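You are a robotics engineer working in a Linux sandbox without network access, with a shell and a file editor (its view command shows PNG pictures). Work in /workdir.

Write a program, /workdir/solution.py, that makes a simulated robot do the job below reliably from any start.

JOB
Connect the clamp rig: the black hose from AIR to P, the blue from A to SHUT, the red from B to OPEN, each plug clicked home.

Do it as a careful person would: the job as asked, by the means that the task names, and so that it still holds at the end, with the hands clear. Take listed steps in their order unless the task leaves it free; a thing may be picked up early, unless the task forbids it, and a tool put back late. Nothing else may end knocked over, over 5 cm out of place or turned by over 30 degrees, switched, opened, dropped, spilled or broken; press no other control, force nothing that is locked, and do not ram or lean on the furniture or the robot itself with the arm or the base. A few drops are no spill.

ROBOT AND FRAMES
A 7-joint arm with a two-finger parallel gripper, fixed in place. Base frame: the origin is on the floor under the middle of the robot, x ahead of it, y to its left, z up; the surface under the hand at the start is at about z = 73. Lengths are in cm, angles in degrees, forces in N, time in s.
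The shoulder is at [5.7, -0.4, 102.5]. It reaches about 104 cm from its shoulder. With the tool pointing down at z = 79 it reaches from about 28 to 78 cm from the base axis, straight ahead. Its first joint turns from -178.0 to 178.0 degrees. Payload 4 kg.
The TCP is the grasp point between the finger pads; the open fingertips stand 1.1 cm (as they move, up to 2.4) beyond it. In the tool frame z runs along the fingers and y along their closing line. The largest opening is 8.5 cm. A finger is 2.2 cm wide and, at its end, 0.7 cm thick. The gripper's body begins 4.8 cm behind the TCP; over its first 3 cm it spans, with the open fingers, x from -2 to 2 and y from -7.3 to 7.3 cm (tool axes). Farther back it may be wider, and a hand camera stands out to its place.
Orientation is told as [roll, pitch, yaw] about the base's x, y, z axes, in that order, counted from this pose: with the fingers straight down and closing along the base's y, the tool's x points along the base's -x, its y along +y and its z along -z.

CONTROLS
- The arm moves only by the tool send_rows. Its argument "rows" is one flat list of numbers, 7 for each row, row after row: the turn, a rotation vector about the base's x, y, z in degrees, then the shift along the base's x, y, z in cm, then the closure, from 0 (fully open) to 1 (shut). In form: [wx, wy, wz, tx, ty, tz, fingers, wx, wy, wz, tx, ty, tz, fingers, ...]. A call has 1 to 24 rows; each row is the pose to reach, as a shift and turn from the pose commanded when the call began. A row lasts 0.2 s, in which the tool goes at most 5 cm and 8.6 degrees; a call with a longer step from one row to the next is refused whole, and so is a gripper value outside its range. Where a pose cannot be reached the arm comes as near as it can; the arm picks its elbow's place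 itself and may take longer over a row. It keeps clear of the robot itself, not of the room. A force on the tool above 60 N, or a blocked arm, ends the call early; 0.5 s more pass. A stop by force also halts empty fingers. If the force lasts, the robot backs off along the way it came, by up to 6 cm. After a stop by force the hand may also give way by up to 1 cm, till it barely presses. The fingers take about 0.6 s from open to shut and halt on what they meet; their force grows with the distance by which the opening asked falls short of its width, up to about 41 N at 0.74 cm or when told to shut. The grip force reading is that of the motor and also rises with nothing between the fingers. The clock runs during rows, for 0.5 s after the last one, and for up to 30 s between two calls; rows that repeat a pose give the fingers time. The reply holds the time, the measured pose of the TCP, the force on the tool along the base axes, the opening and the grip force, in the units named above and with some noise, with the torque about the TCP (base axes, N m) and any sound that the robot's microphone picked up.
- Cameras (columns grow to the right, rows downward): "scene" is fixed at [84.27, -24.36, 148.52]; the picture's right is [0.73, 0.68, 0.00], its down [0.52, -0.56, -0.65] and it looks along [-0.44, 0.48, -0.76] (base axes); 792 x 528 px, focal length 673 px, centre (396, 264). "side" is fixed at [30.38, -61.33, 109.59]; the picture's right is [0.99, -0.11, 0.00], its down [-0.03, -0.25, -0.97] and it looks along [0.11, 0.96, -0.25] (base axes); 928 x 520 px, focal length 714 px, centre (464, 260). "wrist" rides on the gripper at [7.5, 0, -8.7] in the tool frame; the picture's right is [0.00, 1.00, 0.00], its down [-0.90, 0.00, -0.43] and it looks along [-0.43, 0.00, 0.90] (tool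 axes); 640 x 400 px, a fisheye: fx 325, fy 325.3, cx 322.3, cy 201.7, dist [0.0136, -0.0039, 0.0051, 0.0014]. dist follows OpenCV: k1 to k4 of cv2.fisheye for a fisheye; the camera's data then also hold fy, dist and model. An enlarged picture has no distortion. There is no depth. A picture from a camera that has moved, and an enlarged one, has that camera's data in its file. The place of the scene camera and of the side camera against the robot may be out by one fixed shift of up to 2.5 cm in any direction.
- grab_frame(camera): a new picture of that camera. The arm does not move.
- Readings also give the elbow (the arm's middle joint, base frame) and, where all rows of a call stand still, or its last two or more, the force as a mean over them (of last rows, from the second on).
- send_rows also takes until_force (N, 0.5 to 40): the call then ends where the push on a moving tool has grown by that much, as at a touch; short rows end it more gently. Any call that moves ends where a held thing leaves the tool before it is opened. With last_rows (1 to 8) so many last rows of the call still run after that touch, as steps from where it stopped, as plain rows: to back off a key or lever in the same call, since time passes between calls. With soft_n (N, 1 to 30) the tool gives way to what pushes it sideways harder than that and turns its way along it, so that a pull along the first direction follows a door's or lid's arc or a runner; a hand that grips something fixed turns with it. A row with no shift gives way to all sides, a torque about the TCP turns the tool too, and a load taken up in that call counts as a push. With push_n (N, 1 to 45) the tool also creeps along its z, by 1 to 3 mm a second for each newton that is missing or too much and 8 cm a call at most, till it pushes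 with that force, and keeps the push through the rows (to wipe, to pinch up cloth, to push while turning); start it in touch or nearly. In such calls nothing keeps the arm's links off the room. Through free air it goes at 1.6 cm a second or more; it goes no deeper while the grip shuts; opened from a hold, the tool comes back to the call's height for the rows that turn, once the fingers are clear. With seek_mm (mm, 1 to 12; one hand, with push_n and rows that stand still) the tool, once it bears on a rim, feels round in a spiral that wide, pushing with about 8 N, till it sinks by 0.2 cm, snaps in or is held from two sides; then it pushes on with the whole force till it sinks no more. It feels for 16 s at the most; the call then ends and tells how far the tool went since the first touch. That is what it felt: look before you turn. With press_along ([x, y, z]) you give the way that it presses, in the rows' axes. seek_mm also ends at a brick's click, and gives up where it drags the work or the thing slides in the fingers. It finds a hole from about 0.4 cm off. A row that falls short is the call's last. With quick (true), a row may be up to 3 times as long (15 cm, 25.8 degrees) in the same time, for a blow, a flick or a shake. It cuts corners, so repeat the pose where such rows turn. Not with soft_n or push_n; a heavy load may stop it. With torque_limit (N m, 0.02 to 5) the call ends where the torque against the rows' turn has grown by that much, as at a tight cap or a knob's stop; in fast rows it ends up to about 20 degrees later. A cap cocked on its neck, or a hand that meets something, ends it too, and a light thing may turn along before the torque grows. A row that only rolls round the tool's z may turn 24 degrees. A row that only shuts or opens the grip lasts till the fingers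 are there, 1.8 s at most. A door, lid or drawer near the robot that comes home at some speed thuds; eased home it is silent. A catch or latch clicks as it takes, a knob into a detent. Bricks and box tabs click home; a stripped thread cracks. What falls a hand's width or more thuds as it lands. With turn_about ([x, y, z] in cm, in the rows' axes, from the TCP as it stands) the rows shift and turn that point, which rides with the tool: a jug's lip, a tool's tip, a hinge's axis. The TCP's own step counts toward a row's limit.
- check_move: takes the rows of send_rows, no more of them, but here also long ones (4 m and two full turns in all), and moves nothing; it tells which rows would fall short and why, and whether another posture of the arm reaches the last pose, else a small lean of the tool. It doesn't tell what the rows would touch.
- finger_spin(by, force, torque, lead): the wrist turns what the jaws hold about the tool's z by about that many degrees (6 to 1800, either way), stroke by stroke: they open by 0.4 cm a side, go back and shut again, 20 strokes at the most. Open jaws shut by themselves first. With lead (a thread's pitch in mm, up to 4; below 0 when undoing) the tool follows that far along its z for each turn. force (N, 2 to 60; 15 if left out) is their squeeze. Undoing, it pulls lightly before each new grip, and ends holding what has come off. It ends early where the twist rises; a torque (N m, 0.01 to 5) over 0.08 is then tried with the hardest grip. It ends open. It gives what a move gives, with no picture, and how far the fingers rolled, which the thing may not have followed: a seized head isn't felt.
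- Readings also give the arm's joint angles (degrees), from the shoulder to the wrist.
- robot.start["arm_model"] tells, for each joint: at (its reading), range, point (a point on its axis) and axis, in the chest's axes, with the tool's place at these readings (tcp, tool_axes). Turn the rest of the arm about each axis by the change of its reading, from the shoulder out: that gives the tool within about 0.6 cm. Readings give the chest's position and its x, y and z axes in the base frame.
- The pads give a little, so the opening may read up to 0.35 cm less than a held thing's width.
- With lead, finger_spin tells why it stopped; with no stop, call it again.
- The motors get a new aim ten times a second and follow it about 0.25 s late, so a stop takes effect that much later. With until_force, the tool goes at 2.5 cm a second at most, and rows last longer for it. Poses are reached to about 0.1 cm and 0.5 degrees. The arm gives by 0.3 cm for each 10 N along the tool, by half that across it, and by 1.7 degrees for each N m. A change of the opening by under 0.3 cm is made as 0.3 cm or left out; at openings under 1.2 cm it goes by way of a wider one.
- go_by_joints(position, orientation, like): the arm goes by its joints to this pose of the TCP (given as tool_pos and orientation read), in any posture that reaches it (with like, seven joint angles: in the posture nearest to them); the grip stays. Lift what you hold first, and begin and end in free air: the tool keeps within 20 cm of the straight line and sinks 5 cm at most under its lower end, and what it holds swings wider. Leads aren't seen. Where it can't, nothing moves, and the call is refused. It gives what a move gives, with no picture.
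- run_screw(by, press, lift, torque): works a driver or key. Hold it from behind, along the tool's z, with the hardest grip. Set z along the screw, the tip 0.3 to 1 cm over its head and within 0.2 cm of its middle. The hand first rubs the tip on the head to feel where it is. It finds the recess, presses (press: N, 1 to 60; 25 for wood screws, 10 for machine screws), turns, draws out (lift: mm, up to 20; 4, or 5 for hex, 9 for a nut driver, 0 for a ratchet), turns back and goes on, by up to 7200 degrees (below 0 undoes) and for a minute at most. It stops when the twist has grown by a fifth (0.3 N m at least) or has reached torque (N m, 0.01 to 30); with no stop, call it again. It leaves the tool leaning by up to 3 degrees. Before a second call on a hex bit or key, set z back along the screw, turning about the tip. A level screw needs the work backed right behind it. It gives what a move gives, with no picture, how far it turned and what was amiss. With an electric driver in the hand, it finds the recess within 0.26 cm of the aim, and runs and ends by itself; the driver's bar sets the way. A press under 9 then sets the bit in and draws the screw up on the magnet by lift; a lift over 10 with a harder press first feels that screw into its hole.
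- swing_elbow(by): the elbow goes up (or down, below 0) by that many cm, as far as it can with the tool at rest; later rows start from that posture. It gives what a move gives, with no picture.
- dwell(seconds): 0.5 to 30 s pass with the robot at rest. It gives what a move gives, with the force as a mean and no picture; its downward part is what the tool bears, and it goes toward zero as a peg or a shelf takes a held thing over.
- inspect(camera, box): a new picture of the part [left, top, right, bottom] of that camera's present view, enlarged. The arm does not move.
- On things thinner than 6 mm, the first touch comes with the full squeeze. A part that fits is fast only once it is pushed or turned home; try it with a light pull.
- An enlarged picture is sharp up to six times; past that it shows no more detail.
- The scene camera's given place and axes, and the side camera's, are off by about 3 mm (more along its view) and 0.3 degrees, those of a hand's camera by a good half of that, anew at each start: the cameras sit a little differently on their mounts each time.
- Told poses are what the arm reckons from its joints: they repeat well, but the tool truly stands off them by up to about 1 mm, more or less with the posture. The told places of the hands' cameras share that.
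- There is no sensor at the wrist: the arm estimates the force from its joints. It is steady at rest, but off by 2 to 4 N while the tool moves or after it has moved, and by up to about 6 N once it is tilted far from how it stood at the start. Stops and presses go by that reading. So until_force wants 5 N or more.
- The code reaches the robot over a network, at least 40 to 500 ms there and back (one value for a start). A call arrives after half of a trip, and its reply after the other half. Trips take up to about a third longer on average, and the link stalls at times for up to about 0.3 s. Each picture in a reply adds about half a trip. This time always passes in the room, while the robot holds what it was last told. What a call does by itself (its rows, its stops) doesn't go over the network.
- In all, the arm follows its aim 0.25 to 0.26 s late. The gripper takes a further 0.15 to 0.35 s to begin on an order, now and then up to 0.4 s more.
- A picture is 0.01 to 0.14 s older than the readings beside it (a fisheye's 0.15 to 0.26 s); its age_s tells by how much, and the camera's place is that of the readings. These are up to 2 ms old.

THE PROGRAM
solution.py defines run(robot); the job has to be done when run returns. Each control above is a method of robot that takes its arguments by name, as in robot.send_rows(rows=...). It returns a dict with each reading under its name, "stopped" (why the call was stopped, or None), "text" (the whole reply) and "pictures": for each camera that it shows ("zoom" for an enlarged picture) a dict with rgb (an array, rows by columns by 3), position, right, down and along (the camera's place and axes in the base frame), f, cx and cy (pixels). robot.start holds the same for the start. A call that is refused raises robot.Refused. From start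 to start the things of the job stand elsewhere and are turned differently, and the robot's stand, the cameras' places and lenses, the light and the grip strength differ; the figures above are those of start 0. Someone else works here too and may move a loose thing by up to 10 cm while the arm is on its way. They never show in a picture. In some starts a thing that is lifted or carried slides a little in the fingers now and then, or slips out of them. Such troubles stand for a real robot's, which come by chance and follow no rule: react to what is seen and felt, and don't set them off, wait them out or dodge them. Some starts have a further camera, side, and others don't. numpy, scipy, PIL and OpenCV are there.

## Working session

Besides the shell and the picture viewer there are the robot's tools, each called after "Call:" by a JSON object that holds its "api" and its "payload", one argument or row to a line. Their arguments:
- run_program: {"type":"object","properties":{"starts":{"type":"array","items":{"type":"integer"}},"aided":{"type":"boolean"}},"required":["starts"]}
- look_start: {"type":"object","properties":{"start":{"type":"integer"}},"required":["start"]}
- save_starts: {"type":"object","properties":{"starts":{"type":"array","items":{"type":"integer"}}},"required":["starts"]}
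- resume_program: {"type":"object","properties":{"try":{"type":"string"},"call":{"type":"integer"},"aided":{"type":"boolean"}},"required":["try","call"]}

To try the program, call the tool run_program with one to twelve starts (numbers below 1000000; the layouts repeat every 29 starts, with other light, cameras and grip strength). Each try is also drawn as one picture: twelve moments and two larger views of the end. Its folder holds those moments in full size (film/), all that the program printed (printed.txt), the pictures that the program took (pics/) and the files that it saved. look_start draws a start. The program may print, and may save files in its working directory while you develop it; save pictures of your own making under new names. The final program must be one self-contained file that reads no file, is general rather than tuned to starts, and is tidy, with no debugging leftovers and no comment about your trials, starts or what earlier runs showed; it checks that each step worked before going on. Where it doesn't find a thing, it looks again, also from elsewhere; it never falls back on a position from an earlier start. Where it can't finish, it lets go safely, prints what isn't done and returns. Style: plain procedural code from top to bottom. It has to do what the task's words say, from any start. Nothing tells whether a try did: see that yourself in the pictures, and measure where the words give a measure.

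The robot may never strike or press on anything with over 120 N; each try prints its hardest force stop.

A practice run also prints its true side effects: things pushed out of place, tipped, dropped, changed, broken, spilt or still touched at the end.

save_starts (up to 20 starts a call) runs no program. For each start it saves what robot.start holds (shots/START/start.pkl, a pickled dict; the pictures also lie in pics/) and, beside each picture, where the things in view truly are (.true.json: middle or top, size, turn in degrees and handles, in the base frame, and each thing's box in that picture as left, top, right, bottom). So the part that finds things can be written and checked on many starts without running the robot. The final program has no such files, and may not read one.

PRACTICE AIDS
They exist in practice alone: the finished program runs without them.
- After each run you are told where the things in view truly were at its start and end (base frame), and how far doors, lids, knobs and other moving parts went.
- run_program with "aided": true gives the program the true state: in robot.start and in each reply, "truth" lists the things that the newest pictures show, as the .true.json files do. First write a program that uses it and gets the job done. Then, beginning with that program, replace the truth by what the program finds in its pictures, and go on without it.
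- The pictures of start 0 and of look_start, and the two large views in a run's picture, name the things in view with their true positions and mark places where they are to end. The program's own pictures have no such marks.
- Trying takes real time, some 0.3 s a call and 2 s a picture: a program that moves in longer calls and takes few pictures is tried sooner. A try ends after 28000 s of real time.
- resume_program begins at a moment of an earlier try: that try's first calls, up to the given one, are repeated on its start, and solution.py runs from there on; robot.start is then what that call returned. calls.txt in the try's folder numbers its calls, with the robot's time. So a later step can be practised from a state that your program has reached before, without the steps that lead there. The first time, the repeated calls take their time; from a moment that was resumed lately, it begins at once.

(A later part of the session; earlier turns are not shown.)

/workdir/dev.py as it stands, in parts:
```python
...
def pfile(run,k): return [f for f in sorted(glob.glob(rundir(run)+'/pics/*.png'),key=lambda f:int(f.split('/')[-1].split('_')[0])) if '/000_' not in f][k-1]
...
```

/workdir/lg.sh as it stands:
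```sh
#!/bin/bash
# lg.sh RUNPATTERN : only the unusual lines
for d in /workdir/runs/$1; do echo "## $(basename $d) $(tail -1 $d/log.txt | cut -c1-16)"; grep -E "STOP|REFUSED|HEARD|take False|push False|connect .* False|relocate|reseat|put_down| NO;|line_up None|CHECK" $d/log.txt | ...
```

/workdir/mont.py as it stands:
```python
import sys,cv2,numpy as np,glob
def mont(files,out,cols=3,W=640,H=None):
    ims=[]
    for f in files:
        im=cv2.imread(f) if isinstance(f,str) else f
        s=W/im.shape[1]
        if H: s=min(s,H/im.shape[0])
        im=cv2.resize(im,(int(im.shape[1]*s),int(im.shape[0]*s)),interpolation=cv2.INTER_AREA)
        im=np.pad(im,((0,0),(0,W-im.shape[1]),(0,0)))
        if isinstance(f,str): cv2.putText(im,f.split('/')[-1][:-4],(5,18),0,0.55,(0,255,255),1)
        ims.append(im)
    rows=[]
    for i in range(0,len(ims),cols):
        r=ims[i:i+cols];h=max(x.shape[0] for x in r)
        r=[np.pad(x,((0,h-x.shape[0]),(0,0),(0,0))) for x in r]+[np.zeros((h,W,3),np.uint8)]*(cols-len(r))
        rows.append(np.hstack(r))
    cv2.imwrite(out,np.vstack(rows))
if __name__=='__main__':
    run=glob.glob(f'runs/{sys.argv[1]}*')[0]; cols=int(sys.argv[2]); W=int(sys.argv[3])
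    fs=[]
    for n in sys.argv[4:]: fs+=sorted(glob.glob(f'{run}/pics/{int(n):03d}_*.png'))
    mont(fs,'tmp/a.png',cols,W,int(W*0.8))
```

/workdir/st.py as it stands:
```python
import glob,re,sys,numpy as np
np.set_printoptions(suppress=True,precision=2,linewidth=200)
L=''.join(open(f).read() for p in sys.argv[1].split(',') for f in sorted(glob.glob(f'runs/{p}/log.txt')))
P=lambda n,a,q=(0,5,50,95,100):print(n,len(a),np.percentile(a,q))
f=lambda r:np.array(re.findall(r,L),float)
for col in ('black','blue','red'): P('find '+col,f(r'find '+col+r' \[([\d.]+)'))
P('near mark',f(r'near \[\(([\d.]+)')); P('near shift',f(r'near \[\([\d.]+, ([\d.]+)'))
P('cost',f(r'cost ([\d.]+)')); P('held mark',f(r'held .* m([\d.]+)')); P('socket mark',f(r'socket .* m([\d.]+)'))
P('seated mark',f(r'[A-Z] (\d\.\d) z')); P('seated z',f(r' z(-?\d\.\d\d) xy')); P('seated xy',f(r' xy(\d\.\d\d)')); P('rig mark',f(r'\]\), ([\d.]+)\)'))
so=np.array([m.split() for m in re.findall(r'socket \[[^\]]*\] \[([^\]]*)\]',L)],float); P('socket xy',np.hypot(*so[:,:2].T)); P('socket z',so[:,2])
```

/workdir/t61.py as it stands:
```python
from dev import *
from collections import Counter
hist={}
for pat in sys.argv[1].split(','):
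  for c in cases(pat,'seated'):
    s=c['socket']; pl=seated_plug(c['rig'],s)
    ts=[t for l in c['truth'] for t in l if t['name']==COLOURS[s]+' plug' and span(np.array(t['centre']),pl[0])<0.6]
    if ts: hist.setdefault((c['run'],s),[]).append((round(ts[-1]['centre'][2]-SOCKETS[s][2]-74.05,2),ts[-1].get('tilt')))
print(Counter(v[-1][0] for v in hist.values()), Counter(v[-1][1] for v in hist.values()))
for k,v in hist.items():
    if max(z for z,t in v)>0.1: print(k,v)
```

Call:
{"api": "run_program", "payload": {
  "starts": [464,467,468,469,470,472,473,475,476,477,482,483],
  "aided": true
}}

```text
start 464: the program ran to its end; ended at 574 s after 303 calls; force stops 0; side effects: none; picture: runs/035_start464/film.png
truly, at the start (base frame, cm): black hose middle [39.2, 22.1, 73.5]; black plug middle [49.9, 23.2, 73.9], turned -83.0 degrees; black plug middle [49.4, 18.9, 73.7], turned -95.0 degrees; blue hose middle [50.7, 28.1, 73.5]; blue plug middle [40.3, 25.8, 73.9], turned 102.0 degrees; blue plug middle [40.2, 29.9, 73.7], turned 92.0 degrees; red hose middle [48.0, 38.9, 73.5]; red plug middle [38.8, 33.4, 73.9], turned 122.0 degrees; red plug middle [37.4, 37.5, 73.7], turned 110.0 degrees
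truly, at the end (base frame, cm): black hose middle [50.5, 4.6, 90.3]; black plug middle [53.2, 8.3, 80.1], turned 108.0 degrees; black plug middle [47.1, 2.5, 80.1], turned 144.0 degrees; blue hose middle [52.0, 1.1, 89.4]; blue plug middle [45.8, -2.1, 80.1], turned 128.0 degrees; blue plug middle [57.3, 0.8, 80.7], turned -77.0 degrees; red hose middle [49.8, -6.8, 89.7]; red plug middle [44.4, -6.7, 80.1], turned 128.0 degrees; red plug middle [54.7, -7.8, 80.7], turned -171.0 degrees; clamp rig middle [51.2, -1.5, 76.6], turned -106.0 degrees
All six plugs are clicked home.

start 467: the program ran to its end; ended at 609 s after 304 calls; force stops 0; side effects: none; picture: runs/035_start467/film.png
truly, at the start (base frame, cm): black hose middle [29.6, 21.7, 73.5]; black plug middle [40.1, 23.7, 73.9], turned -78.0 degrees; black plug middle [40.0, 19.4, 73.7], turned -90.0 degrees; blue hose middle [45.7, 28.1, 73.5]; blue plug middle [35.3, 25.6, 73.9], turned 104.0 degrees; blue plug middle [35.2, 30.0, 73.7], turned 92.0 degrees; red hose middle [45.5, 34.5, 73.6]; red plug middle [34.9, 32.9, 73.9], turned 100.0 degrees; red plug middle [35.1, 37.1, 73.7], turned 88.0 degrees
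truly, at the end (base frame, cm): black hose middle [40.6, 1.8, 90.1]; black plug middle [40.0, 6.4, 80.1], turned 126.0 degrees; black plug middle [39.8, -2.0, 80.1], turned 148.0 degrees; blue hose middle [44.2, 0.6, 89.2]; blue plug middle [42.2, -6.1, 80.1], turned 159.0 degrees; blue plug middle [48.1, 4.1, 80.7], turned -16.0 degrees; red hose middle [48.1, -5.6, 89.5]; red plug middle [44.5, -10.4, 80.1], turned 148.0 degrees; red plug middle [52.4, -3.8, 80.7], turned -54.0 degrees; clamp rig middle [45.5, -1.9, 76.6], turned -61.0 degrees
All six plugs are clicked home.

start 468: the program ran to its end; ended at 602 s after 303 calls; force stops 0; side effects: none; picture: runs/035_start468/film.png
truly, at the start (base frame, cm): black hose middle [30.9, 33.2, 73.6]; black plug middle [41.6, 34.5, 73.9], turned -83.0 degrees; black plug middle [40.9, 30.1, 73.7], turned -95.0 degrees; blue hose middle [45.7, 38.6, 73.6]; blue plug middle [35.3, 36.0, 73.9], turned 102.0 degrees; blue plug middle [35.2, 40.0, 73.7], turned 94.0 degrees; red hose middle [39.7, 46.1, 73.5]; red plug middle [29.4, 42.9, 73.9], turned 108.0 degrees; red plug middle [29.1, 47.1, 73.7], turned 96.0 degrees
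truly, at the end (base frame, cm): black hose middle [39.9, 8.1, 90.2]; black plug middle [39.2, 3.5, 80.1], turned -27.0 degrees; black plug middle [42.0, 11.3, 80.1], turned -53.0 degrees; blue hose middle [44.4, 4.0, 89.5]; blue plug middle [40.0, -1.3, 80.1], turned 144.0 degrees; blue plug middle [49.0, 6.4, 80.7], turned -62.0 degrees; red hose middle [46.0, -2.8, 89.8]; red plug middle [40.8, -6.0, 80.1], turned 148.0 degrees; red plug middle [50.5, -2.4, 80.7], turned -78.0 degrees; clamp rig middle [44.5, 1.6, 76.6], turned -80.0 degrees
All six plugs are clicked home.

start 469: the program ran to its end; ended at 957 s after 562 calls; force stops 0; side effects: none; picture: runs/035_start469/film.png
truly, at the start (base frame, cm): black hose middle [36.6, 26.4, 73.5]; black plug middle [41.9, 35.7, 73.9], turned -28.0 degrees; black plug middle [45.1, 32.8, 73.7], turned -41.0 degrees; blue hose middle [40.8, 45.1, 73.5]; blue plug middle [35.2, 36.0, 73.9], turned 149.0 degrees; blue plug middle [32.1, 38.9, 73.7], turned 137.0 degrees; red hose middle [32.7, 50.1, 73.5]; red plug middle [28.5, 40.2, 73.9], turned 158.0 degrees; red plug middle [25.0, 42.7, 73.7], turned 146.0 degrees; clamp rig middle [63.2, 17.9, 76.6], turned -65.0 degrees
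truly, at the end (base frame, cm): black hose middle [58.9, 21.8, 90.2]; black plug middle [58.3, 26.7, 80.1], turned 127.0 degrees; black plug middle [57.6, 18.3, 80.1], turned -151.0 degrees; blue hose middle [62.2, 20.5, 89.1]; blue plug middle [59.6, 14.0, 80.1], turned 127.0 degrees; blue plug middle [66.3, 23.7, 80.7], turned -3.0 degrees; red hose middle [66.5, 11.9, 90.5]; red plug middle [70.1, 15.5, 80.7], turned 157.0 degrees; red plug middle [61.5, 9.6, 80.1], turned 95.0 degrees; clamp rig middle [63.2, 17.9, 76.6], turned -65.0 degrees
All six plugs are clicked home.

start 470: the program ran to its end; ended at 534 s after 309 calls; force stops 0; side effects: none; picture: runs/035_start470/film.png
truly, at the start (base frame, cm): black hose middle [37.1, 29.4, 73.5]; black plug middle [41.1, 39.4, 73.9], turned -21.0 degrees; black plug middle [44.7, 36.8, 73.7], turned -35.0 degrees; blue hose middle [40.3, 45.5, 73.9]; blue plug middle [35.1, 36.1, 73.9], turned 152.0 degrees; blue plug middle [31.9, 39.1, 73.8], turned 140.0 degrees; red hose middle [38.2, 49.2, 73.8]; red plug middle [29.6, 43.0, 73.8], turned 125.0 degrees; red plug middle [27.8, 46.7, 73.7], turned 115.0 degrees; clamp rig middle [60.9, 24.6, 76.6], turned -61.0 degrees
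truly, at the end (base frame, cm): black hose middle [56.4, 26.9, 89.5]; black plug middle [55.4, 33.0, 80.1], turned 127.0 degrees; black plug middle [55.2, 24.6, 80.1], turned 146.0 degrees; blue hose middle [60.1, 26.5, 89.3]; blue plug middle [57.5, 20.4, 80.1], turned 158.0 degrees; blue plug middle [63.5, 30.6, 80.7], turned -131.0 degrees; red hose middle [63.7, 19.6, 89.6]; red plug middle [59.9, 16.2, 80.1], turned 152.0 degrees; red plug middle [67.9, 22.7, 80.7], turned -156.0 degrees; clamp rig middle [60.9, 24.6, 76.6], turned -61.0 degrees
All six plugs are clicked home.

start 472: the program ran to its end; ended at 628 s after 338 calls; force stops 0; side effects: none; picture: runs/035_start472/film.png
truly, at the start (base frame, cm): black hose middle [31.0, 18.5, 73.5]; black plug middle [41.4, 20.9, 73.9], turned -76.0 degrees; black plug middle [41.4, 16.5, 73.7], turned -89.0 degrees; blue hose middle [45.7, 28.1, 73.5]; blue plug middle [35.3, 25.6, 73.9], turned 104.0 degrees; blue plug middle [35.2, 29.9, 73.7], turned 92.0 degrees; red hose middle [43.4, 34.3, 73.7]; red plug middle [32.7, 34.1, 73.9], turned 92.0 degrees; red plug middle [33.5, 38.3, 73.7], turned 80.0 degrees; clamp rig middle [43.2, -9.4, 76.6], turned -88.0 degrees
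truly, at the end (base frame, cm): black hose middle [39.2, -2.4, 90.1]; black plug middle [38.1, -6.9, 80.1], turned -56.0 degrees; black plug middle [42.0, 0.5, 80.1], turned -46.0 degrees; blue hose middle [43.1, -6.7, 89.3]; blue plug middle [38.3, -11.7, 80.1], turned 148.0 degrees; blue plug middle [48.2, -5.3, 80.7], turned -61.0 degrees; red hose middle [44.1, -14.2, 89.6]; red plug middle [38.5, -16.5, 80.1], turned 117.0 degrees; red plug middle [48.6, -14.2, 80.7], turned -86.0 degrees; clamp rig middle [43.2, -9.4, 76.6], turned -88.0 degrees
All six plugs are clicked home.

start 473: the program ran to its end; ended at 570 s after 305 calls; force stops 0; side effects: none; picture: runs/035_start473/film.png
truly, at the start (base frame, cm): black hose middle [34.9, 17.1, 73.5]; black plug middle [45.6, 18.3, 73.9], turned -83.0 degrees; black plug middle [45.1, 13.9, 73.7], turned -96.0 degrees; blue hose middle [50.7, 23.1, 73.5]; blue plug middle [40.3, 20.6, 73.9], turned 104.0 degrees; blue plug middle [40.2, 24.9, 73.7], turned 93.0 degrees; red hose middle [45.7, 28.7, 73.7]; red plug middle [35.0, 28.4, 73.9], turned 94.0 degrees; red plug middle [35.7, 32.6, 73.7], turned 81.0 degrees
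truly, at the end (base frame, cm): black hose middle [44.4, 0.1, 90.1]; black plug middle [45.5, 4.5, 80.1], turned 116.0 degrees; black plug middle [42.4, -3.3, 80.1], turned 120.0 degrees; blue hose middle [47.3, -2.5, 89.3]; blue plug middle [43.1, -8.0, 80.1], turned 152.0 degrees; blue plug middle [52.3, -0.6, 80.7], turned -54.0 degrees; red hose middle [48.9, -9.7, 89.7]; red plug middle [43.7, -12.8, 80.1], turned 149.0 degrees; red plug middle [53.5, -9.5, 80.7], turned -71.0 degrees; clamp rig middle [47.7, -5.3, 76.6], turned -82.0 degrees
All six plugs are clicked home.

start 475: the program ran to its end; ended at 545 s after 302 calls; force stops 0; side effects: none; picture: runs/035_start475/film.png
truly, at the start (base frame, cm): black hose middle [32.4, 28.0, 73.9]; black plug middle [43.0, 26.4, 73.9], turned -94.0 degrees; black plug middle [41.4, 22.5, 73.7], turned -109.0 degrees; blue hose middle [45.7, 32.9, 73.5]; blue plug middle [35.3, 31.0, 73.9], turned 98.0 degrees; blue plug middle [35.2, 35.0, 73.7], turned 91.0 degrees; red hose middle [40.4, 42.0, 73.5]; red plug middle [30.3, 38.5, 73.9], turned 110.0 degrees; red plug middle [29.8, 42.7, 73.7], turned 98.0 degrees; clamp rig middle [47.3, 3.9, 76.6], turned -100.0 degrees
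truly, at the end (base frame, cm): black hose middle [45.8, 9.7, 90.1]; black plug middle [48.3, 13.9, 80.1], turned 97.0 degrees; black plug middle [42.8, 7.5, 80.1], turned 134.0 degrees; blue hose middle [47.7, 6.1, 89.4]; blue plug middle [42.0, 2.8, 80.1], turned 137.0 degrees; blue plug middle [53.1, 6.9, 80.7], turned -103.0 degrees; red hose middle [46.8, -1.1, 89.8]; red plug middle [41.1, -2.0, 80.1], turned 138.0 degrees; red plug middle [51.5, -2.0, 80.7], turned -140.0 degrees; clamp rig middle [47.3, 3.9, 76.6], turned -100.0 degrees
All six plugs are clicked home.

start 476: the program ran to its end; ended at 551 s after 305 calls; force stops 0; side effects: none; picture: runs/035_start476/film.png
truly, at the start (base frame, cm): black hose middle [39.9, 17.6, 73.5]; black plug middle [50.1, 20.6, 73.9], turned -73.0 degrees; black plug middle [50.4, 16.2, 73.7], turned -85.0 degrees; blue hose middle [50.7, 28.0, 73.5]; blue plug middle [40.3, 25.6, 73.9], turned 104.0 degrees; blue plug middle [40.2, 29.9, 73.7], turned 92.0 degrees; red hose middle [49.1, 34.4, 73.7]; red plug middle [38.4, 33.8, 73.9], turned 94.0 degrees; red plug middle [39.0, 37.9, 73.7], turned 83.0 degrees
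truly, at the end (base frame, cm): black hose middle [46.0, 2.5, 90.2]; black plug middle [44.5, -1.6, 80.1], turned -27.0 degrees; black plug middle [49.3, 5.3, 80.1], turned -45.0 degrees; blue hose middle [49.6, -2.0, 89.5]; blue plug middle [44.0, -6.3, 80.1], turned 148.0 degrees; blue plug middle [54.7, -1.2, 80.7], turned -46.0 degrees; red hose middle [48.9, -9.8, 89.7]; red plug middle [43.6, -11.1, 80.1], turned 150.0 degrees; red plug middle [53.9, -10.2, 80.7], turned -155.0 degrees; clamp rig middle [49.2, -4.7, 76.6], turned -95.0 degrees
All six plugs are clicked home.

start 477: the program ran to its end; ended at 728 s after 377 calls; force stops 0; side effects: none; picture: runs/035_start477/film.png
truly, at the start (base frame, cm): black hose middle [47.1, 25.2, 73.5]; black plug middle [57.4, 28.0, 73.9], turned -74.0 degrees; black plug middle [57.6, 23.7, 73.7], turned -86.0 degrees; blue hose middle [55.7, 33.1, 73.5]; blue plug middle [45.3, 30.6, 73.9], turned 104.0 degrees; blue plug middle [45.3, 34.8, 73.7], turned 92.0 degrees; red hose middle [52.5, 46.6, 73.5]; red plug middle [44.7, 39.3, 73.9], turned 134.0 degrees; red plug middle [42.5, 42.9, 73.7], turned 122.0 degrees; clamp rig middle [55.3, -1.3, 76.6], turned -68.0 degrees
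truly, at the end (base frame, cm): black hose middle [50.8, 3.1, 90.1]; black plug middle [50.8, 7.7, 80.1], turned 127.0 degrees; black plug middle [49.6, -0.6, 80.1], turned 139.0 degrees; blue hose middle [54.5, 1.3, 89.3]; blue plug middle [51.4, -5.0, 80.1], turned 149.0 degrees; blue plug middle [58.6, 4.4, 80.7], turned -23.0 degrees; red hose middle [57.4, -6.6, 89.6]; red plug middle [53.2, -9.5, 80.1], turned 133.0 degrees; red plug middle [61.9, -4.0, 80.6], turned -149.0 degrees; clamp rig middle [55.3, -1.3, 76.6], turned -68.0 degrees
All six plugs are clicked home.

start 482: the program ran to its end; ended at 590 s after 304 calls; force stops 0; side effects: none; picture: runs/035_start482/film.png
truly, at the start (base frame, cm): black hose middle [36.9, 30.0, 73.5]; black plug middle [47.2, 32.9, 73.9], turned -73.0 degrees; black plug middle [47.5, 28.7, 73.7], turned -85.0 degrees; blue hose middle [50.7, 38.0, 73.5]; blue plug middle [40.3, 35.6, 73.9], turned 104.0 degrees; blue plug middle [40.2, 39.9, 73.7], turned 92.0 degrees; red hose middle [51.6, 45.8, 73.5]; red plug middle [41.3, 43.0, 73.9], turned 106.0 degrees; red plug middle [41.1, 47.3, 73.7], turned 94.0 degrees; clamp rig middle [50.8, 5.0, 76.6], turned -75.0 degrees
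truly, at the end (base frame, cm): black hose middle [46.8, 10.0, 90.2]; black plug middle [47.4, 14.4, 80.1], turned 137.0 degrees; black plug middle [45.3, 6.3, 80.1], turned 144.0 degrees; blue hose middle [50.3, 7.7, 89.4]; blue plug middle [46.5, 1.7, 80.1], turned 158.0 degrees; blue plug middle [54.8, 10.2, 80.7], turned -28.0 degrees; red hose middle [52.1, -0.5, 89.6]; red plug middle [47.8, -2.9, 80.1], turned 147.0 degrees; red plug middle [57.1, 1.6, 80.7], turned -164.0 degrees; clamp rig middle [50.8, 5.0, 76.6], turned -75.0 degrees
All six plugs are clicked home.

start 483: the program ran to its end; ended at 831 s after 448 calls; force stops 0; side effects: none; picture: runs/035_start483/film.png
truly, at the start (base frame, cm): black hose middle [27.1, 26.9, 73.5]; black plug middle [32.5, 36.1, 73.9], turned -29.0 degrees; black plug middle [35.7, 33.2, 73.7], turned -42.0 degrees; blue hose middle [33.9, 44.9, 73.6]; blue plug middle [28.0, 36.0, 73.9], turned 147.0 degrees; blue plug middle [24.9, 39.0, 73.7], turned 135.0 degrees; red hose middle [30.4, 49.2, 73.6]; red plug middle [21.7, 42.9, 73.7], turned 111.0 degrees; red plug middle [20.2, 46.6, 73.7], turned 114.0 degrees; clamp rig middle [56.0, 20.1, 76.6], turned -51.0 degrees
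truly, at the end (base frame, cm): black hose middle [49.1, 22.6, 90.4]; black plug middle [50.4, 19.1, 80.1], turned 66.0 degrees; black plug middle [49.1, 27.3, 80.1], turned -2.0 degrees; blue hose middle [53.3, 22.5, 88.6]; blue plug middle [53.4, 15.3, 80.1], turned 167.0 degrees; blue plug middle [57.5, 26.4, 80.7], turned -20.0 degrees; red hose middle [59.0, 15.9, 89.5]; red plug middle [63.2, 19.5, 80.7], turned -10.0 degrees; red plug middle [56.5, 11.6, 80.1], turned -52.0 degrees; clamp rig middle [56.0, 20.1, 76.6], turned -51.0 degrees
All six plugs are clicked home.
```

```bash
cd /workdir && ./lg.sh "035_*" 220; python3 st.py "035_*"; python3 t61.py "035_*"
```

```text
## 035_start464 [302 p82 572s] c
## 035_start467 [303 p82 606s] c
## 035_start468 [302 p82 599s] c
## 035_start469 [561 p160 954s] 
[137 p39 244s] STOP  4: the held thing left the tool; the commanded pose is now the measured one [36.02, 37.2, 80.76] [-0.6, 0.5, -1.5] [59.2, 63.2, 19.3, 56.9, -13.0, 95.5, -169.5]
[137 p39 244s] take False cost 3.8 [-0.11  0.    2.37] a63.0 s0.0 side[-0.1  0.1  1. ] L-25 w359 spin37 arc0 land-98 near [(5.15, 0.04)] width 0.0 27.7 q[  59   63   19   57  -13   96 -170] | true [35.2, 36.0, 73.9] y149
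[140 p39 248s] put_down
[140 p39 248s] == connect A False cpu 19
[172 p49 304s] STOP  4: the held thing left the tool; the commanded pose is now the measured one [35.58, 36.42, 80.49] [-0.9, 0.1, -1.6] [58.0, 68.8, 18.1, 48.7, -11.5, 105.1, -170.0]
[172 p49 304s] take False cost 5.4 [-0.5   0.    2.23] a57.0 s0.0 side[-0.1  0.1  1. ] L-5 w357 spin56 arc0 land-76 near [(5.16, 0.07)] width 0.0 27.5 q[  58   69   18   49  -12  105 -170] | true [34.9, 35.4, 73.9] y150.
[174 p49 307s] STOP out of reach [37.72, 39.32, 84.75] [-1.8, 1.0, -0.5] [53.5, 72.4, 7.8, 30.6, -4.4, 118.0, -175.3]
[175 p49 308s] STOP out of reach [37.51, 39.15, 86.33] [-1.1, 1.6, -1.0] [53.7, 69.9, 7.9, 32.8, -4.5, 117.6, -175.2]
[176 p49 310s] put_down
[176 p49 310s] == connect A False cpu 25
[308 p84 524s] STOP  5: the held thing left the tool; the commanded pose is now the measured one [29.11, 41.56, 82.02] [-0.9, 0.2, -1.2] [68.5, 63.5, 17.7, 54.6, -11.0, 99.1, -169.8]
[308 p84 524s] take False cost 4.9 [-0.11  0.    2.37] a63.0 s0.0 side[-0.1  0.1  1. ] L-15 w357 spin36 arc0 land-87 near [(4.74, 0.05)] width 0.0 26.9 q[  68   64   18   55  -11   99 -170] | true [28.5, 40.2, 73.9] y158
[311 p84 528s] put_down
[311 p84 528s] == connect B False cpu 43
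[460 p135 783s] HEARD pop
[482 p139 812s] == reseat B False
[482 p139 812s] == connect OPEN False cpu 72
[510 p146 869s] put_down
[510 p146 869s] relocate
[510 p146 869s] == connect OPEN False cpu 78
## 035_start470 [308 p82 532s] c
## 035_start472 [337 p92 625s] c
[231 p64 418s] STOP  5: the held thing left the tool; the commanded pose is now the measured one [34.58, 33.82, 81.43] [-0.8, 1.8, 1.1] [26.1, 71.2, -11.2, 57.6, -21.1, 102.3, 148.7]
[231 p64 418s] take False cost 3.0 [-0.45  0.    1.96] a39.0 s0.0 side[0.  0.1 1. ] L-13 w52 spin82 arc0 land-86 near [(5.03, 0.05)] width 0.0 19.4 q[ 26  71 -11  58 -21 102 149] | true [32.7, 33.8, 73.9] y93.0 t98
[234 p64 423s] put_down
[234 p64 423s] == connect B False cpu 32
## 035_start473 [304 p82 567s] c
## 035_start475 [301 p82 542s] c
## 035_start476 [304 p82 549s] c
## 035_start477 [376 p102 725s] 
[237 p64 458s] put_down
[237 p64 458s] relocate
[237 p64 458s] == connect B False cpu 33
[269 p74 536s] STOP  5: the held thing left the tool; the commanded pose is now the measured one [44.15, 42.74, 81.89] [-0.4, 0.8, 0.6] [37.0, 68.0, -12.1, 39.7, -4.3, 95.4, 145.2]
[269 p74 536s] take False cost 6.0 [-0.11  0.    2.37] a63.0 s0.0 side[0. 0. 1.] L-62 w40 spin41 arc0 land45 near [(5.04, 0.07)] width 0.0 31.7 q[ 37  68 -12  40  -4  95 145] | true [42.9, 42.5, 73.7] y98.0 t90
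[272 p74 541s] put_down
[272 p74 541s] == connect B False cpu 39
## 035_start482 [303 p82 588s] c
## 035_start483 [447 p122 828s] 
[238 p64 452s] put_down
[238 p64 452s] relocate
[238 p64 452s] == connect B False cpu 33
[273 p74 513s] put_down
[273 p74 513s] relocate
[273 p74 513s] == connect B False cpu 40
[308 p84 575s] put_down
[308 p84 575s] relocate
[308 p84 575s] == connect B False cpu 47
[343 p94 638s] put_down
[343 p94 638s] relocate
[343 p94 638s] == connect B False cpu 55
find black 24 [3.73 3.76 4.15 4.63 4.81]
find blue 26 [3.49 3.54 4.73 5.38 5.46]
find red 42 [1.16 1.64 4.51 5.11 5.35]
near mark 84 [3.88 4.03 4.97 5.4  5.46]
near shift 84 [0.02 0.03 0.08 0.16 0.35]
cost 84 [ 0.5   0.7   3.65  7.3  12.4 ]
held mark 146 [ 7.    7.22  8.8   9.9  10.9 ]
socket mark 73 [0.46 0.49 0.59 0.68 0.74]
seated mark 298 [2.8  3.5  4.65 5.4  5.5 ]
seated z 298 [-0.09 -0.06  0.04  0.18  0.31]
seated xy 298 [0.01 0.03 0.09 0.17 0.21]
rig mark 96 [0.56 0.59 0.68 0.72 0.73]
socket xy 73 [0.01 0.02 0.07 0.16 0.23]
socket z 73 [-0.11 -0.07  0.01  0.08  0.13]
Counter({0.05: 71, -0.05: 1}) Counter({1: 44, 0: 19, 2: 9})
```

```bash
cd /workdir && cat > t65.py <<'E'
import re,glob,sys,collections
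for name,pats in (('before',['025','027','029','030','031']),('after',['032','034','035'])):
    st=collections.defaultdict(lambda:[0,0]); per=collections.Counter(); n=0
    for p in pats:
      for f in sorted(glob.glob(f'runs/{p}_*/log.txt')):
        L=open(f).read().split('\n'); n+=1
        for i,l in enumerate(L):
            m=re.search(r'take (True|False) cost \S+ (\[.*?\]) a(\S+) .*side\[(.*?)\]',l)
            if not m: continue
            lying=float(m.group(4).split()[-1])>0.6
            lost=('held thing left' in L[i-1]) or (m.group(1)=='True' and 'held thing left' in L[i+1])
            k=(lying,float(m.group(3))); st[k][0]+=1; st[k][1]+=lost
            if lost: per[f.split('/')[1]]+=1
    print(name,n,'runs'); 
    for k in sorted(st): print('  ',k,st[k])
    print(per)
E
python3 t65.py; sed -n '/connect B False/,$p' runs/035_start469/log.txt | cut -c1-240
```

```text
before 56 runs
   (False, 10.0) [1, 0]
   (False, 27.0) [11, 0]
   (False, 33.0) [59, 0]
   (False, 35.0) [3, 0]
   (False, 39.0) [93, 0]
   (False, 45.0) [11, 0]
   (False, 51.0) [14, 0]
   (False, 57.0) [5, 0]
   (False, 63.0) [4, 0]
   (True, 27.0) [1, 0]
   (True, 33.0) [2, 1]
   (True, 35.0) [2, 0]
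   (True, 39.0) [40, 1]
   (True, 45.0) [23, 0]
   (True, 51.0) [38, 2]
   (True, 57.0) [29, 1]
   (True, 63.0) [47, 1]
   (True, 65.0) [1, 0]
   (True, 80.0) [11, 0]
Counter({'031_start246': 2, '025_start206': 1, '027_start219': 1, '029_start231': 1, '031_start252': 1})
after 36 runs
   (False, 27.0) [6, 0]
   (False, 33.0) [27, 0]
   (False, 35.0) [1, 0]
   (False, 39.0) [65, 0]
   (False, 45.0) [3, 0]
   (False, 51.0) [3, 1]
   (False, 57.0) [7, 0]
   (True, 33.0) [3, 0]
   (True, 39.0) [18, 1]
   (True, 45.0) [24, 0]
   (True, 50.0) [1, 0]
   (True, 51.0) [11, 0]
   (True, 57.0) [10, 1]
   (True, 63.0) [50, 4]
   (True, 80.0) [15, 1]
Counter({'035_start469': 3, '034_start432': 2, '034_start429': 1, '035_start472': 1, '035_start477': 1})
[311 p84 528s] == connect B False cpu 43
[318 p87 544s] check_rig (array([ 63.25,  18.08,  72.7 , 294.63]), 0.6) A 3.5 z0.03 xy0.03; AIR 4.8 z0.06 xy0.11; P 3.1 z0.01 xy0.11; SHUT 4.4 z0.05 xy0.07;
[325 p90 550s] wall (134, 34.6)
[332 p93 558s] find red [4.56, 4.56, 4.56, 4.53, 4.52, 4.52] 
      [24.61 42.44 73.79] y144 t90 loc[-38.6 -24.3   0.8] | true [24.6, 42.5, 73.7] y145.0 t90 
      [28.08 39.16 73.94] y154 t99 loc[-34.2 -22.6   0.9] | true [28.1, 39.2, 73.9] y158.0 t98
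[343 p94 602s] take True cost 6.4 [-0.7   0.    2.11] a51.0 s0.0 side[-0.  0.  1.] L-45 w12 spin16 arc0 land61 near [(4.83, 0.09)] width 1.36 34.1 q[ 60  66  -6  50  -2 103 169] | true [24.6, 42.5, 73.7] y145.0 t90
[348 p95 630s]   held [-0.75  0.04  2.22] a51.5 s-1.7 m9.0 [61.51  9.74 86.77] y-124 t2 | true [61.6, 9.7, 86.8] y124.0 t2
[352 p97 634s]   socket [61.43  9.62 79.05] [-0.09  0.06  0.05] loc [ 6.86 -5.15  6.05] m0.52
[353 p98 634s]   held [-0.74  0.04  2.22] a51.8 s-1.8 m8.5 [61.5   9.54 82.71] y126 t0 | true [61.6, 9.5, 82.7] y124.0 t1
[362 p98 644s]   push True [-1.6, 0.7, 1.1] [(0.46, 6.8), (0.72, 8.5), (0.79, 12.0), (0.89, 15.1), (1.31, 12.8), (1.32, 17.5), (1.31, 11.3), (1.3, 6.4)] [0.0, 1.5, 6.4] q[ -3  56  25  97 -82  75 -33]
[365 p98 650s] == connect B True cpu 51
[372 p101 662s] check_rig (array([ 63.27,  18.07,  72.77, 294.86]), 0.6) A 3.8 z0.07 xy0.04; AIR 3.7 z0.06 xy0.12; B 2.9 z-0.02 xy0.03; P 3.1 z0.16 xy0.15; SHUT 4.5 z0.05 xy0.04;
[373 p101 664s] JOINTS None [39.3, 44.0, 21.4, 48.8, -14.6, 89.2, -13.5] [ 31.  20.   0.  80.   0.  80. -21.]
[379 p104 670s] find red [2.08, 2.04, 1.95, 1.36, 1.32, 1.08]
[380 p104 672s] JOINTS None [5.1, 40.0, 20.8, 56.5, -13.0, 85.5, 22.0] [-4. 20.  0. 80.  0. 80. 14.]
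[393 p110 686s] find red [1.56, 1.33, 1.12, 1.11, 1.02, 0.62]
[394 p110 690s] JOINTS None [37.3, 41.9, 20.3, 52.8, -13.5, 87.0, -14.1] [ 29.  20.   0.  80.   0.  80. -22.]
[400 p113 696s] find red [2.13, 1.8, 1.78, 1.36, 1.27, 1.21]
[407 p116 705s] find red [2.37, 2.37, 2.36, 1.93, 1.69, 0.59]
[421 p122 723s] find red [1.97, 1.4, 1.37, 1.36, 1.29, 0.99]
[428 p125 731s] find red [1.62, 1.4, 1.37, 1.17, 1.08, 0.91]
[435 p128 740s] find red [2.64, 2.52, 2.41, 2.01, 1.58, 1.16]
[442 p131 750s] find red [2.16, 2.12, 2.12, 1.92, 1.84, 1.79]
[449 p134 759s] find red [1.16, 1.07, 0.99, 0.98, 0.87, 0.84]
[460 p135 783s] HEARD pop
[460 p135 783s] take True cost 7.3 [-0.45  0.    1.96] a39.0 s0.0 side[ 1.  -0.3  0. ] L-45 w268 spin-30 arc0 land49 near [(4.79, 0.08)] width 1.4 33.8 q[-13  55   2  65 -37  81 -53] | true [61.6, 9.6, 80.1] y125.0 t1
[465 p136 793s]   held [-0.45  0.04  2.04] a38.9 s-1.1 m8.4 [61.44  9.64 86.64] y-107 t1 | true [61.6, 9.6, 86.7] y95.0 t1
[469 p138 798s]   socket [61.44  9.65 79.01] [-0.07  0.08  0.01] loc [ 6.84 -5.13  6.01] m0.55
[470 p139 798s]   held [-0.45  0.05  2.03] a38.8 s-0.9 m8.5 [61.46  9.55 82.38] y15 t0 | true [61.6, 9.5, 82.4] y95.0 t0
[479 p139 807s]   push True [-0.2, 1.5, -0.5] [(0.41, 6.2), (0.65, 8.3), (0.75, 11.9), (0.84, 15.1), (1.25, 13.0), (1.26, 18.4), (1.25, 10.1), (1.24, 5.0)] [-2.3, 0.3, 5.0] q[-15  48  -4  96 -54  46 -57]
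[482 p139 812s] == reseat B False
[482 p139 812s] == connect OPEN False cpu 72
[489 p142 825s] check_rig (array([ 63.24,  18.1 ,  72.65, 294.71]), 0.58) A 3.3 z0.05 xy0.04; AIR 4.7 z0.03 xy0.10; B 4.1 z0.10 xy0.05; P 3.2 z0.03 xy0.08; SHUT 4.5 z0.05 xy0.04;
[490 p142 827s] JOINTS None [39.1, 44.1, 21.2, 48.8, -14.7, 89.2, -13.6] [ 31.  20.   0.  80.   0.  80. -21.]
[496 p145 833s] find red [3.87, 2.32, 1.38, 1.33, 1.32, 1.25] 
      [67.    7.17 76.35] y139 t16 loc[11.4 -1.1  3.6] | true [67.1, 7.1, 76.4] y101.0 t16
[497 p145 842s] JOINTS None [11.6, 39.9, 21.3, 56.8, -13.3, 85.3, -97.0] [   2.   20.    0.   80.    0.   80. -105.]
[504 p146 855s] take True cost 6.3 [1.04 0.   4.62] a35.0 s0.0 side[ 0.8 -0.6  0.2] Lnan w0 spin0 arc0 land65 near [(5.32, 0.06)] width 0.52 33.5 q[ -3  55  10  56 -31  78 -85] | true [67.1, 7.1, 76.4] y101.0 t16
[510 p146 869s] put_down
[510 p146 869s] relocate
[510 p146 869s] == connect OPEN False cpu 78
[517 p149 882s] check_rig (array([ 63.29,  18.09,  72.72, 294.77]), 0.59) A 3.5 z0.07 xy0.06; AIR 4.9 z0.08 xy0.14; B 3.4 z0.17 xy0.04; P 3.3 z0.10 xy0.13; SHUT 4.6 z0.09 xy0.06;
[518 p149 884s] JOINTS None [39.2, 44.0, 21.6, 48.7, -15.1, 89.2, -13.4] [ 31.  20.   0.  80.   0.  80. -21.]
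[524 p152 890s] find red [3.18, 3.0, 1.47, 1.43, 1.35, 1.28] 
      [59.41  5.64 75.63] y98 t47 loc[ 9.7 -8.5  2.8] | true [59.2, 5.6, 75.4] y97.0 t45
[533 p153 914s] take True cost 4.5 [-0.5   0.    2.23] a57.0 s0.0 side[ 0.3 -0.7  0.6] L-15 w335 spin70 arc151 land-93 near [(4.64, 0.35)] width 1.4 34.4 q[ -16   45   -7   86  -25   54 -126] | true [59.2, 5.6, 75.4] y97.0 t45
[536 p154 921s]   held [-0.58  0.04  2.34] a54.8 s-0.5 m8.2 [69.84 15.57 87.3 ] y-5 t2 | true [70.0, 15.6, 87.3] y158.0 t2
[540 p156 925s]   socket [69.92 15.55 79.62] [-0.07  0.02  0.02] loc [5.1  5.05 6.62] m0.49
[541 p157 925s]   held [-0.6   0.04  2.37] a54.2 s-0.8 m8.4 [69.93 15.58 83.77] y-16 t1 | true [70.1, 15.5, 83.8] y158.0 t1
[551 p157 936s]   push True [-1.6, 1.2, -0.4] [(0.44, 5.7), (0.66, 6.8), (0.74, 9.4), (0.83, 12.7), (0.89, 14.5), (1.29, 13.9), (1.29, 17.7), (1.28, 11.4), (1.28, 7.4)] [-3.4, 1.7, 7.4] q[-16  80 -29  35 -23  86 -69]
[554 p157 942s] == connect OPEN True cpu 83
[561 p160 954s] check_rig (array([ 63.25,  18.08,  72.65, 294.84]), 0.59) A 3.5 z0.01 xy0.03; AIR 4.8 z0.05 xy0.12; B 4.1 z0.07 xy0.04; OPEN 4.4 z0.19 xy0.09; P 2.8 z0.06 xy0.11; SHUT 4.6 z0.04 xy0.05;
```

```bash
cd /workdir && sed -n '/connect SHUT True/,/connect B True/p' runs/035_start483/log.txt | grep -v check_rig | cut -c1-240; python3 - <<'E'
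from dev import *
fs=[pfile('035_start483',k) for k in (62,72,82,92,102)]+[pfile('035_start469',k) for k in (102,103,104)]
mont(fs,'tmp/a.png',4,480,480)
E
```

```text
[203 p54 390s] == connect SHUT True cpu 25
[217 p60 409s] wall (135, 38.4)
[224 p63 418s] find red [4.81, 4.81, 4.81, 4.79, 4.79, 3.31] 
      [32.08 37.94 73.66] y-74 t90 loc[-29.   -7.3   0.7] | true [32.2, 38.0, 73.7] y106.0 t90 
      [31.4  40.16 73.64] y-82 t90 loc[-31.2  -6.4   0.6] | true [31.5, 40.2, 73.7] y97.0 t90
[232 p64 441s] take True cost 7.3 [3.42 0.   2.72] a80.0 s0.0 side[0. 0. 1.] Lnan w0 spin0 arc0 land50 near [(5.17, 0.15)] width 0.51 27.8 q[ 73  33   8 109   7  33 -64] | true [31.5, 40.2, 73.7] y97.0 t90
[238 p64 452s] put_down
[238 p64 452s] relocate
[238 p64 452s] == connect B False cpu 33
[252 p70 471s] wall (136, 37.0)
[259 p73 480s] find red [4.71, 4.71, 4.71, 4.63, 4.63, 4.63] 
      [31.34 46.3  73.72] y-77 t92 loc[-35.9  -2.6   0.7] | true [31.4, 46.3, 73.7] y101.0 t90 
      [32.05 38.33 73.73] y-93 t91 loc[-29.4  -7.1   0.7] | true [32.1, 38.4, 73.7] y85.0 t90
[267 p74 502s] take True cost 1.6 [-0.08  0.    2.1 ] a80.0 s0.0 side[-0. -0.  1.] Lnan w0 spin0 arc0 land50 near [(4.93, 0.07)] width 1.39 28.2 q[ 73  39   9  98   7  36 -58] | true [31.4, 46.3, 73.7] y101.0 t90
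[273 p74 513s] put_down
[273 p74 513s] relocate
[273 p74 513s] == connect B False cpu 40
[287 p80 531s] wall (137, 36.0)
[294 p83 540s] find red [4.71, 4.71, 4.71, 4.57, 4.57, 4.57] 
      [29.44 51.28 73.75] y-74 t95 loc[-41.   -0.9   0.7] | true [29.5, 51.3, 73.7] y106.0 t90 
      [30.   39.99 73.73] y-104 t91 loc[-32.   -7.6   0.7] | true [30.0, 40.0, 73.7] y75.0 t90
[302 p84 564s] take True cost 2.1 [-0.08  0.    2.1 ] a80.0 s0.0 side[-0. -0.  1.] Lnan w0 spin0 arc0 land50 near [(4.84, 0.07)] width 1.39 28.4 q[ 71  36   6 104  11  39 -88] | true [30.0, 40.0, 73.7] y75.0 t90
[308 p84 575s] put_down
[308 p84 575s] relocate
[308 p84 575s] == connect B False cpu 47
[322 p90 595s] wall (135, 38.2)
[329 p93 603s] find red [4.71, 4.71, 4.71, 4.71, 4.64, 4.64] 
      [33.35 52.83 73.75] y-81 t92 loc[-39.7   3.1   0.7] | true [33.4, 52.9, 73.7] y97.0 t90 
      [33.   45.   73.74] y-99 t91 loc[-34.   -2.1   0.7] | true [33.0, 45.0, 73.7] y80.0 t90
[337 p94 627s] take True cost 0.9 [-0.08  0.    2.1 ] a80.0 s0.0 side[-0. -0.  1.] Lnan w0 spin0 arc0 land50 near [(4.72, 0.09)] width 1.39 28.0 q[ 72  41  10  92   5  44 -77] | true [33.0, 45.0, 73.7] y80.0 t90
[343 p94 638s] put_down
[343 p94 638s] relocate
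[343 p94 638s] == connect B False cpu 55
[357 p100 657s] wall (135, 38.3)
[364 p103 666s] find red [4.39, 4.39, 4.39, 4.39, 4.35, 4.35] 
      [32.94 38.81 73.65] y-100 t91 loc[-29.2  -6.1   0.6] | true [33.0, 38.9, 73.7] y77.0 t90 
      [32.72 51.44 73.58] y-66 t90 loc[-39.    1.7   0.6] | true [32.8, 51.5, 73.7] y112.0 t90
[375 p104 698s] take True cost 8.1 [-0.11  0.    2.37] a63.0 s0.0 side[-0. -0.  1.] L-20 w220 spin266 arc0 land-91 near [(5.04, 0.12)] width 1.39 27.7 q[ 93  43  30 102   2  21 -52] | true [32.8, 51.5, 73.7] y112.0 t90
[380 p105 714s]   held [0.07 0.   2.35] a63.4 s-0.4 m8.7 [56.42 11.6  86.69] y-156 t1 | true [56.5, 11.6, 86.8] y-52.0 t1
[384 p107 719s]   socket [56.39 11.53 78.93] [-0.07 -0.03 -0.07] loc [ 6.93 -5.17  5.93] m0.59
[385 p108 719s]   held [0.08 0.01 2.32] a63.6 s-0.5 m8.5 [56.37 11.52 84.68] y176 t0 | true [56.4, 11.6, 84.8] y-52.0 t1
[394 p108 731s]   push True [0.8, 2.0, 0.3] [(0.48, 7.2), (0.69, 8.5), (0.79, 12.3), (0.87, 15.7), (1.32, 13.9), (1.34, 18.5), (1.32, 11.1), (1.31, 4.9)] [2.0, 1.6, 4.9] q[-16  71  -1  61 -46  94 -38]
[397 p108 738s] == connect B True cpu 63
```

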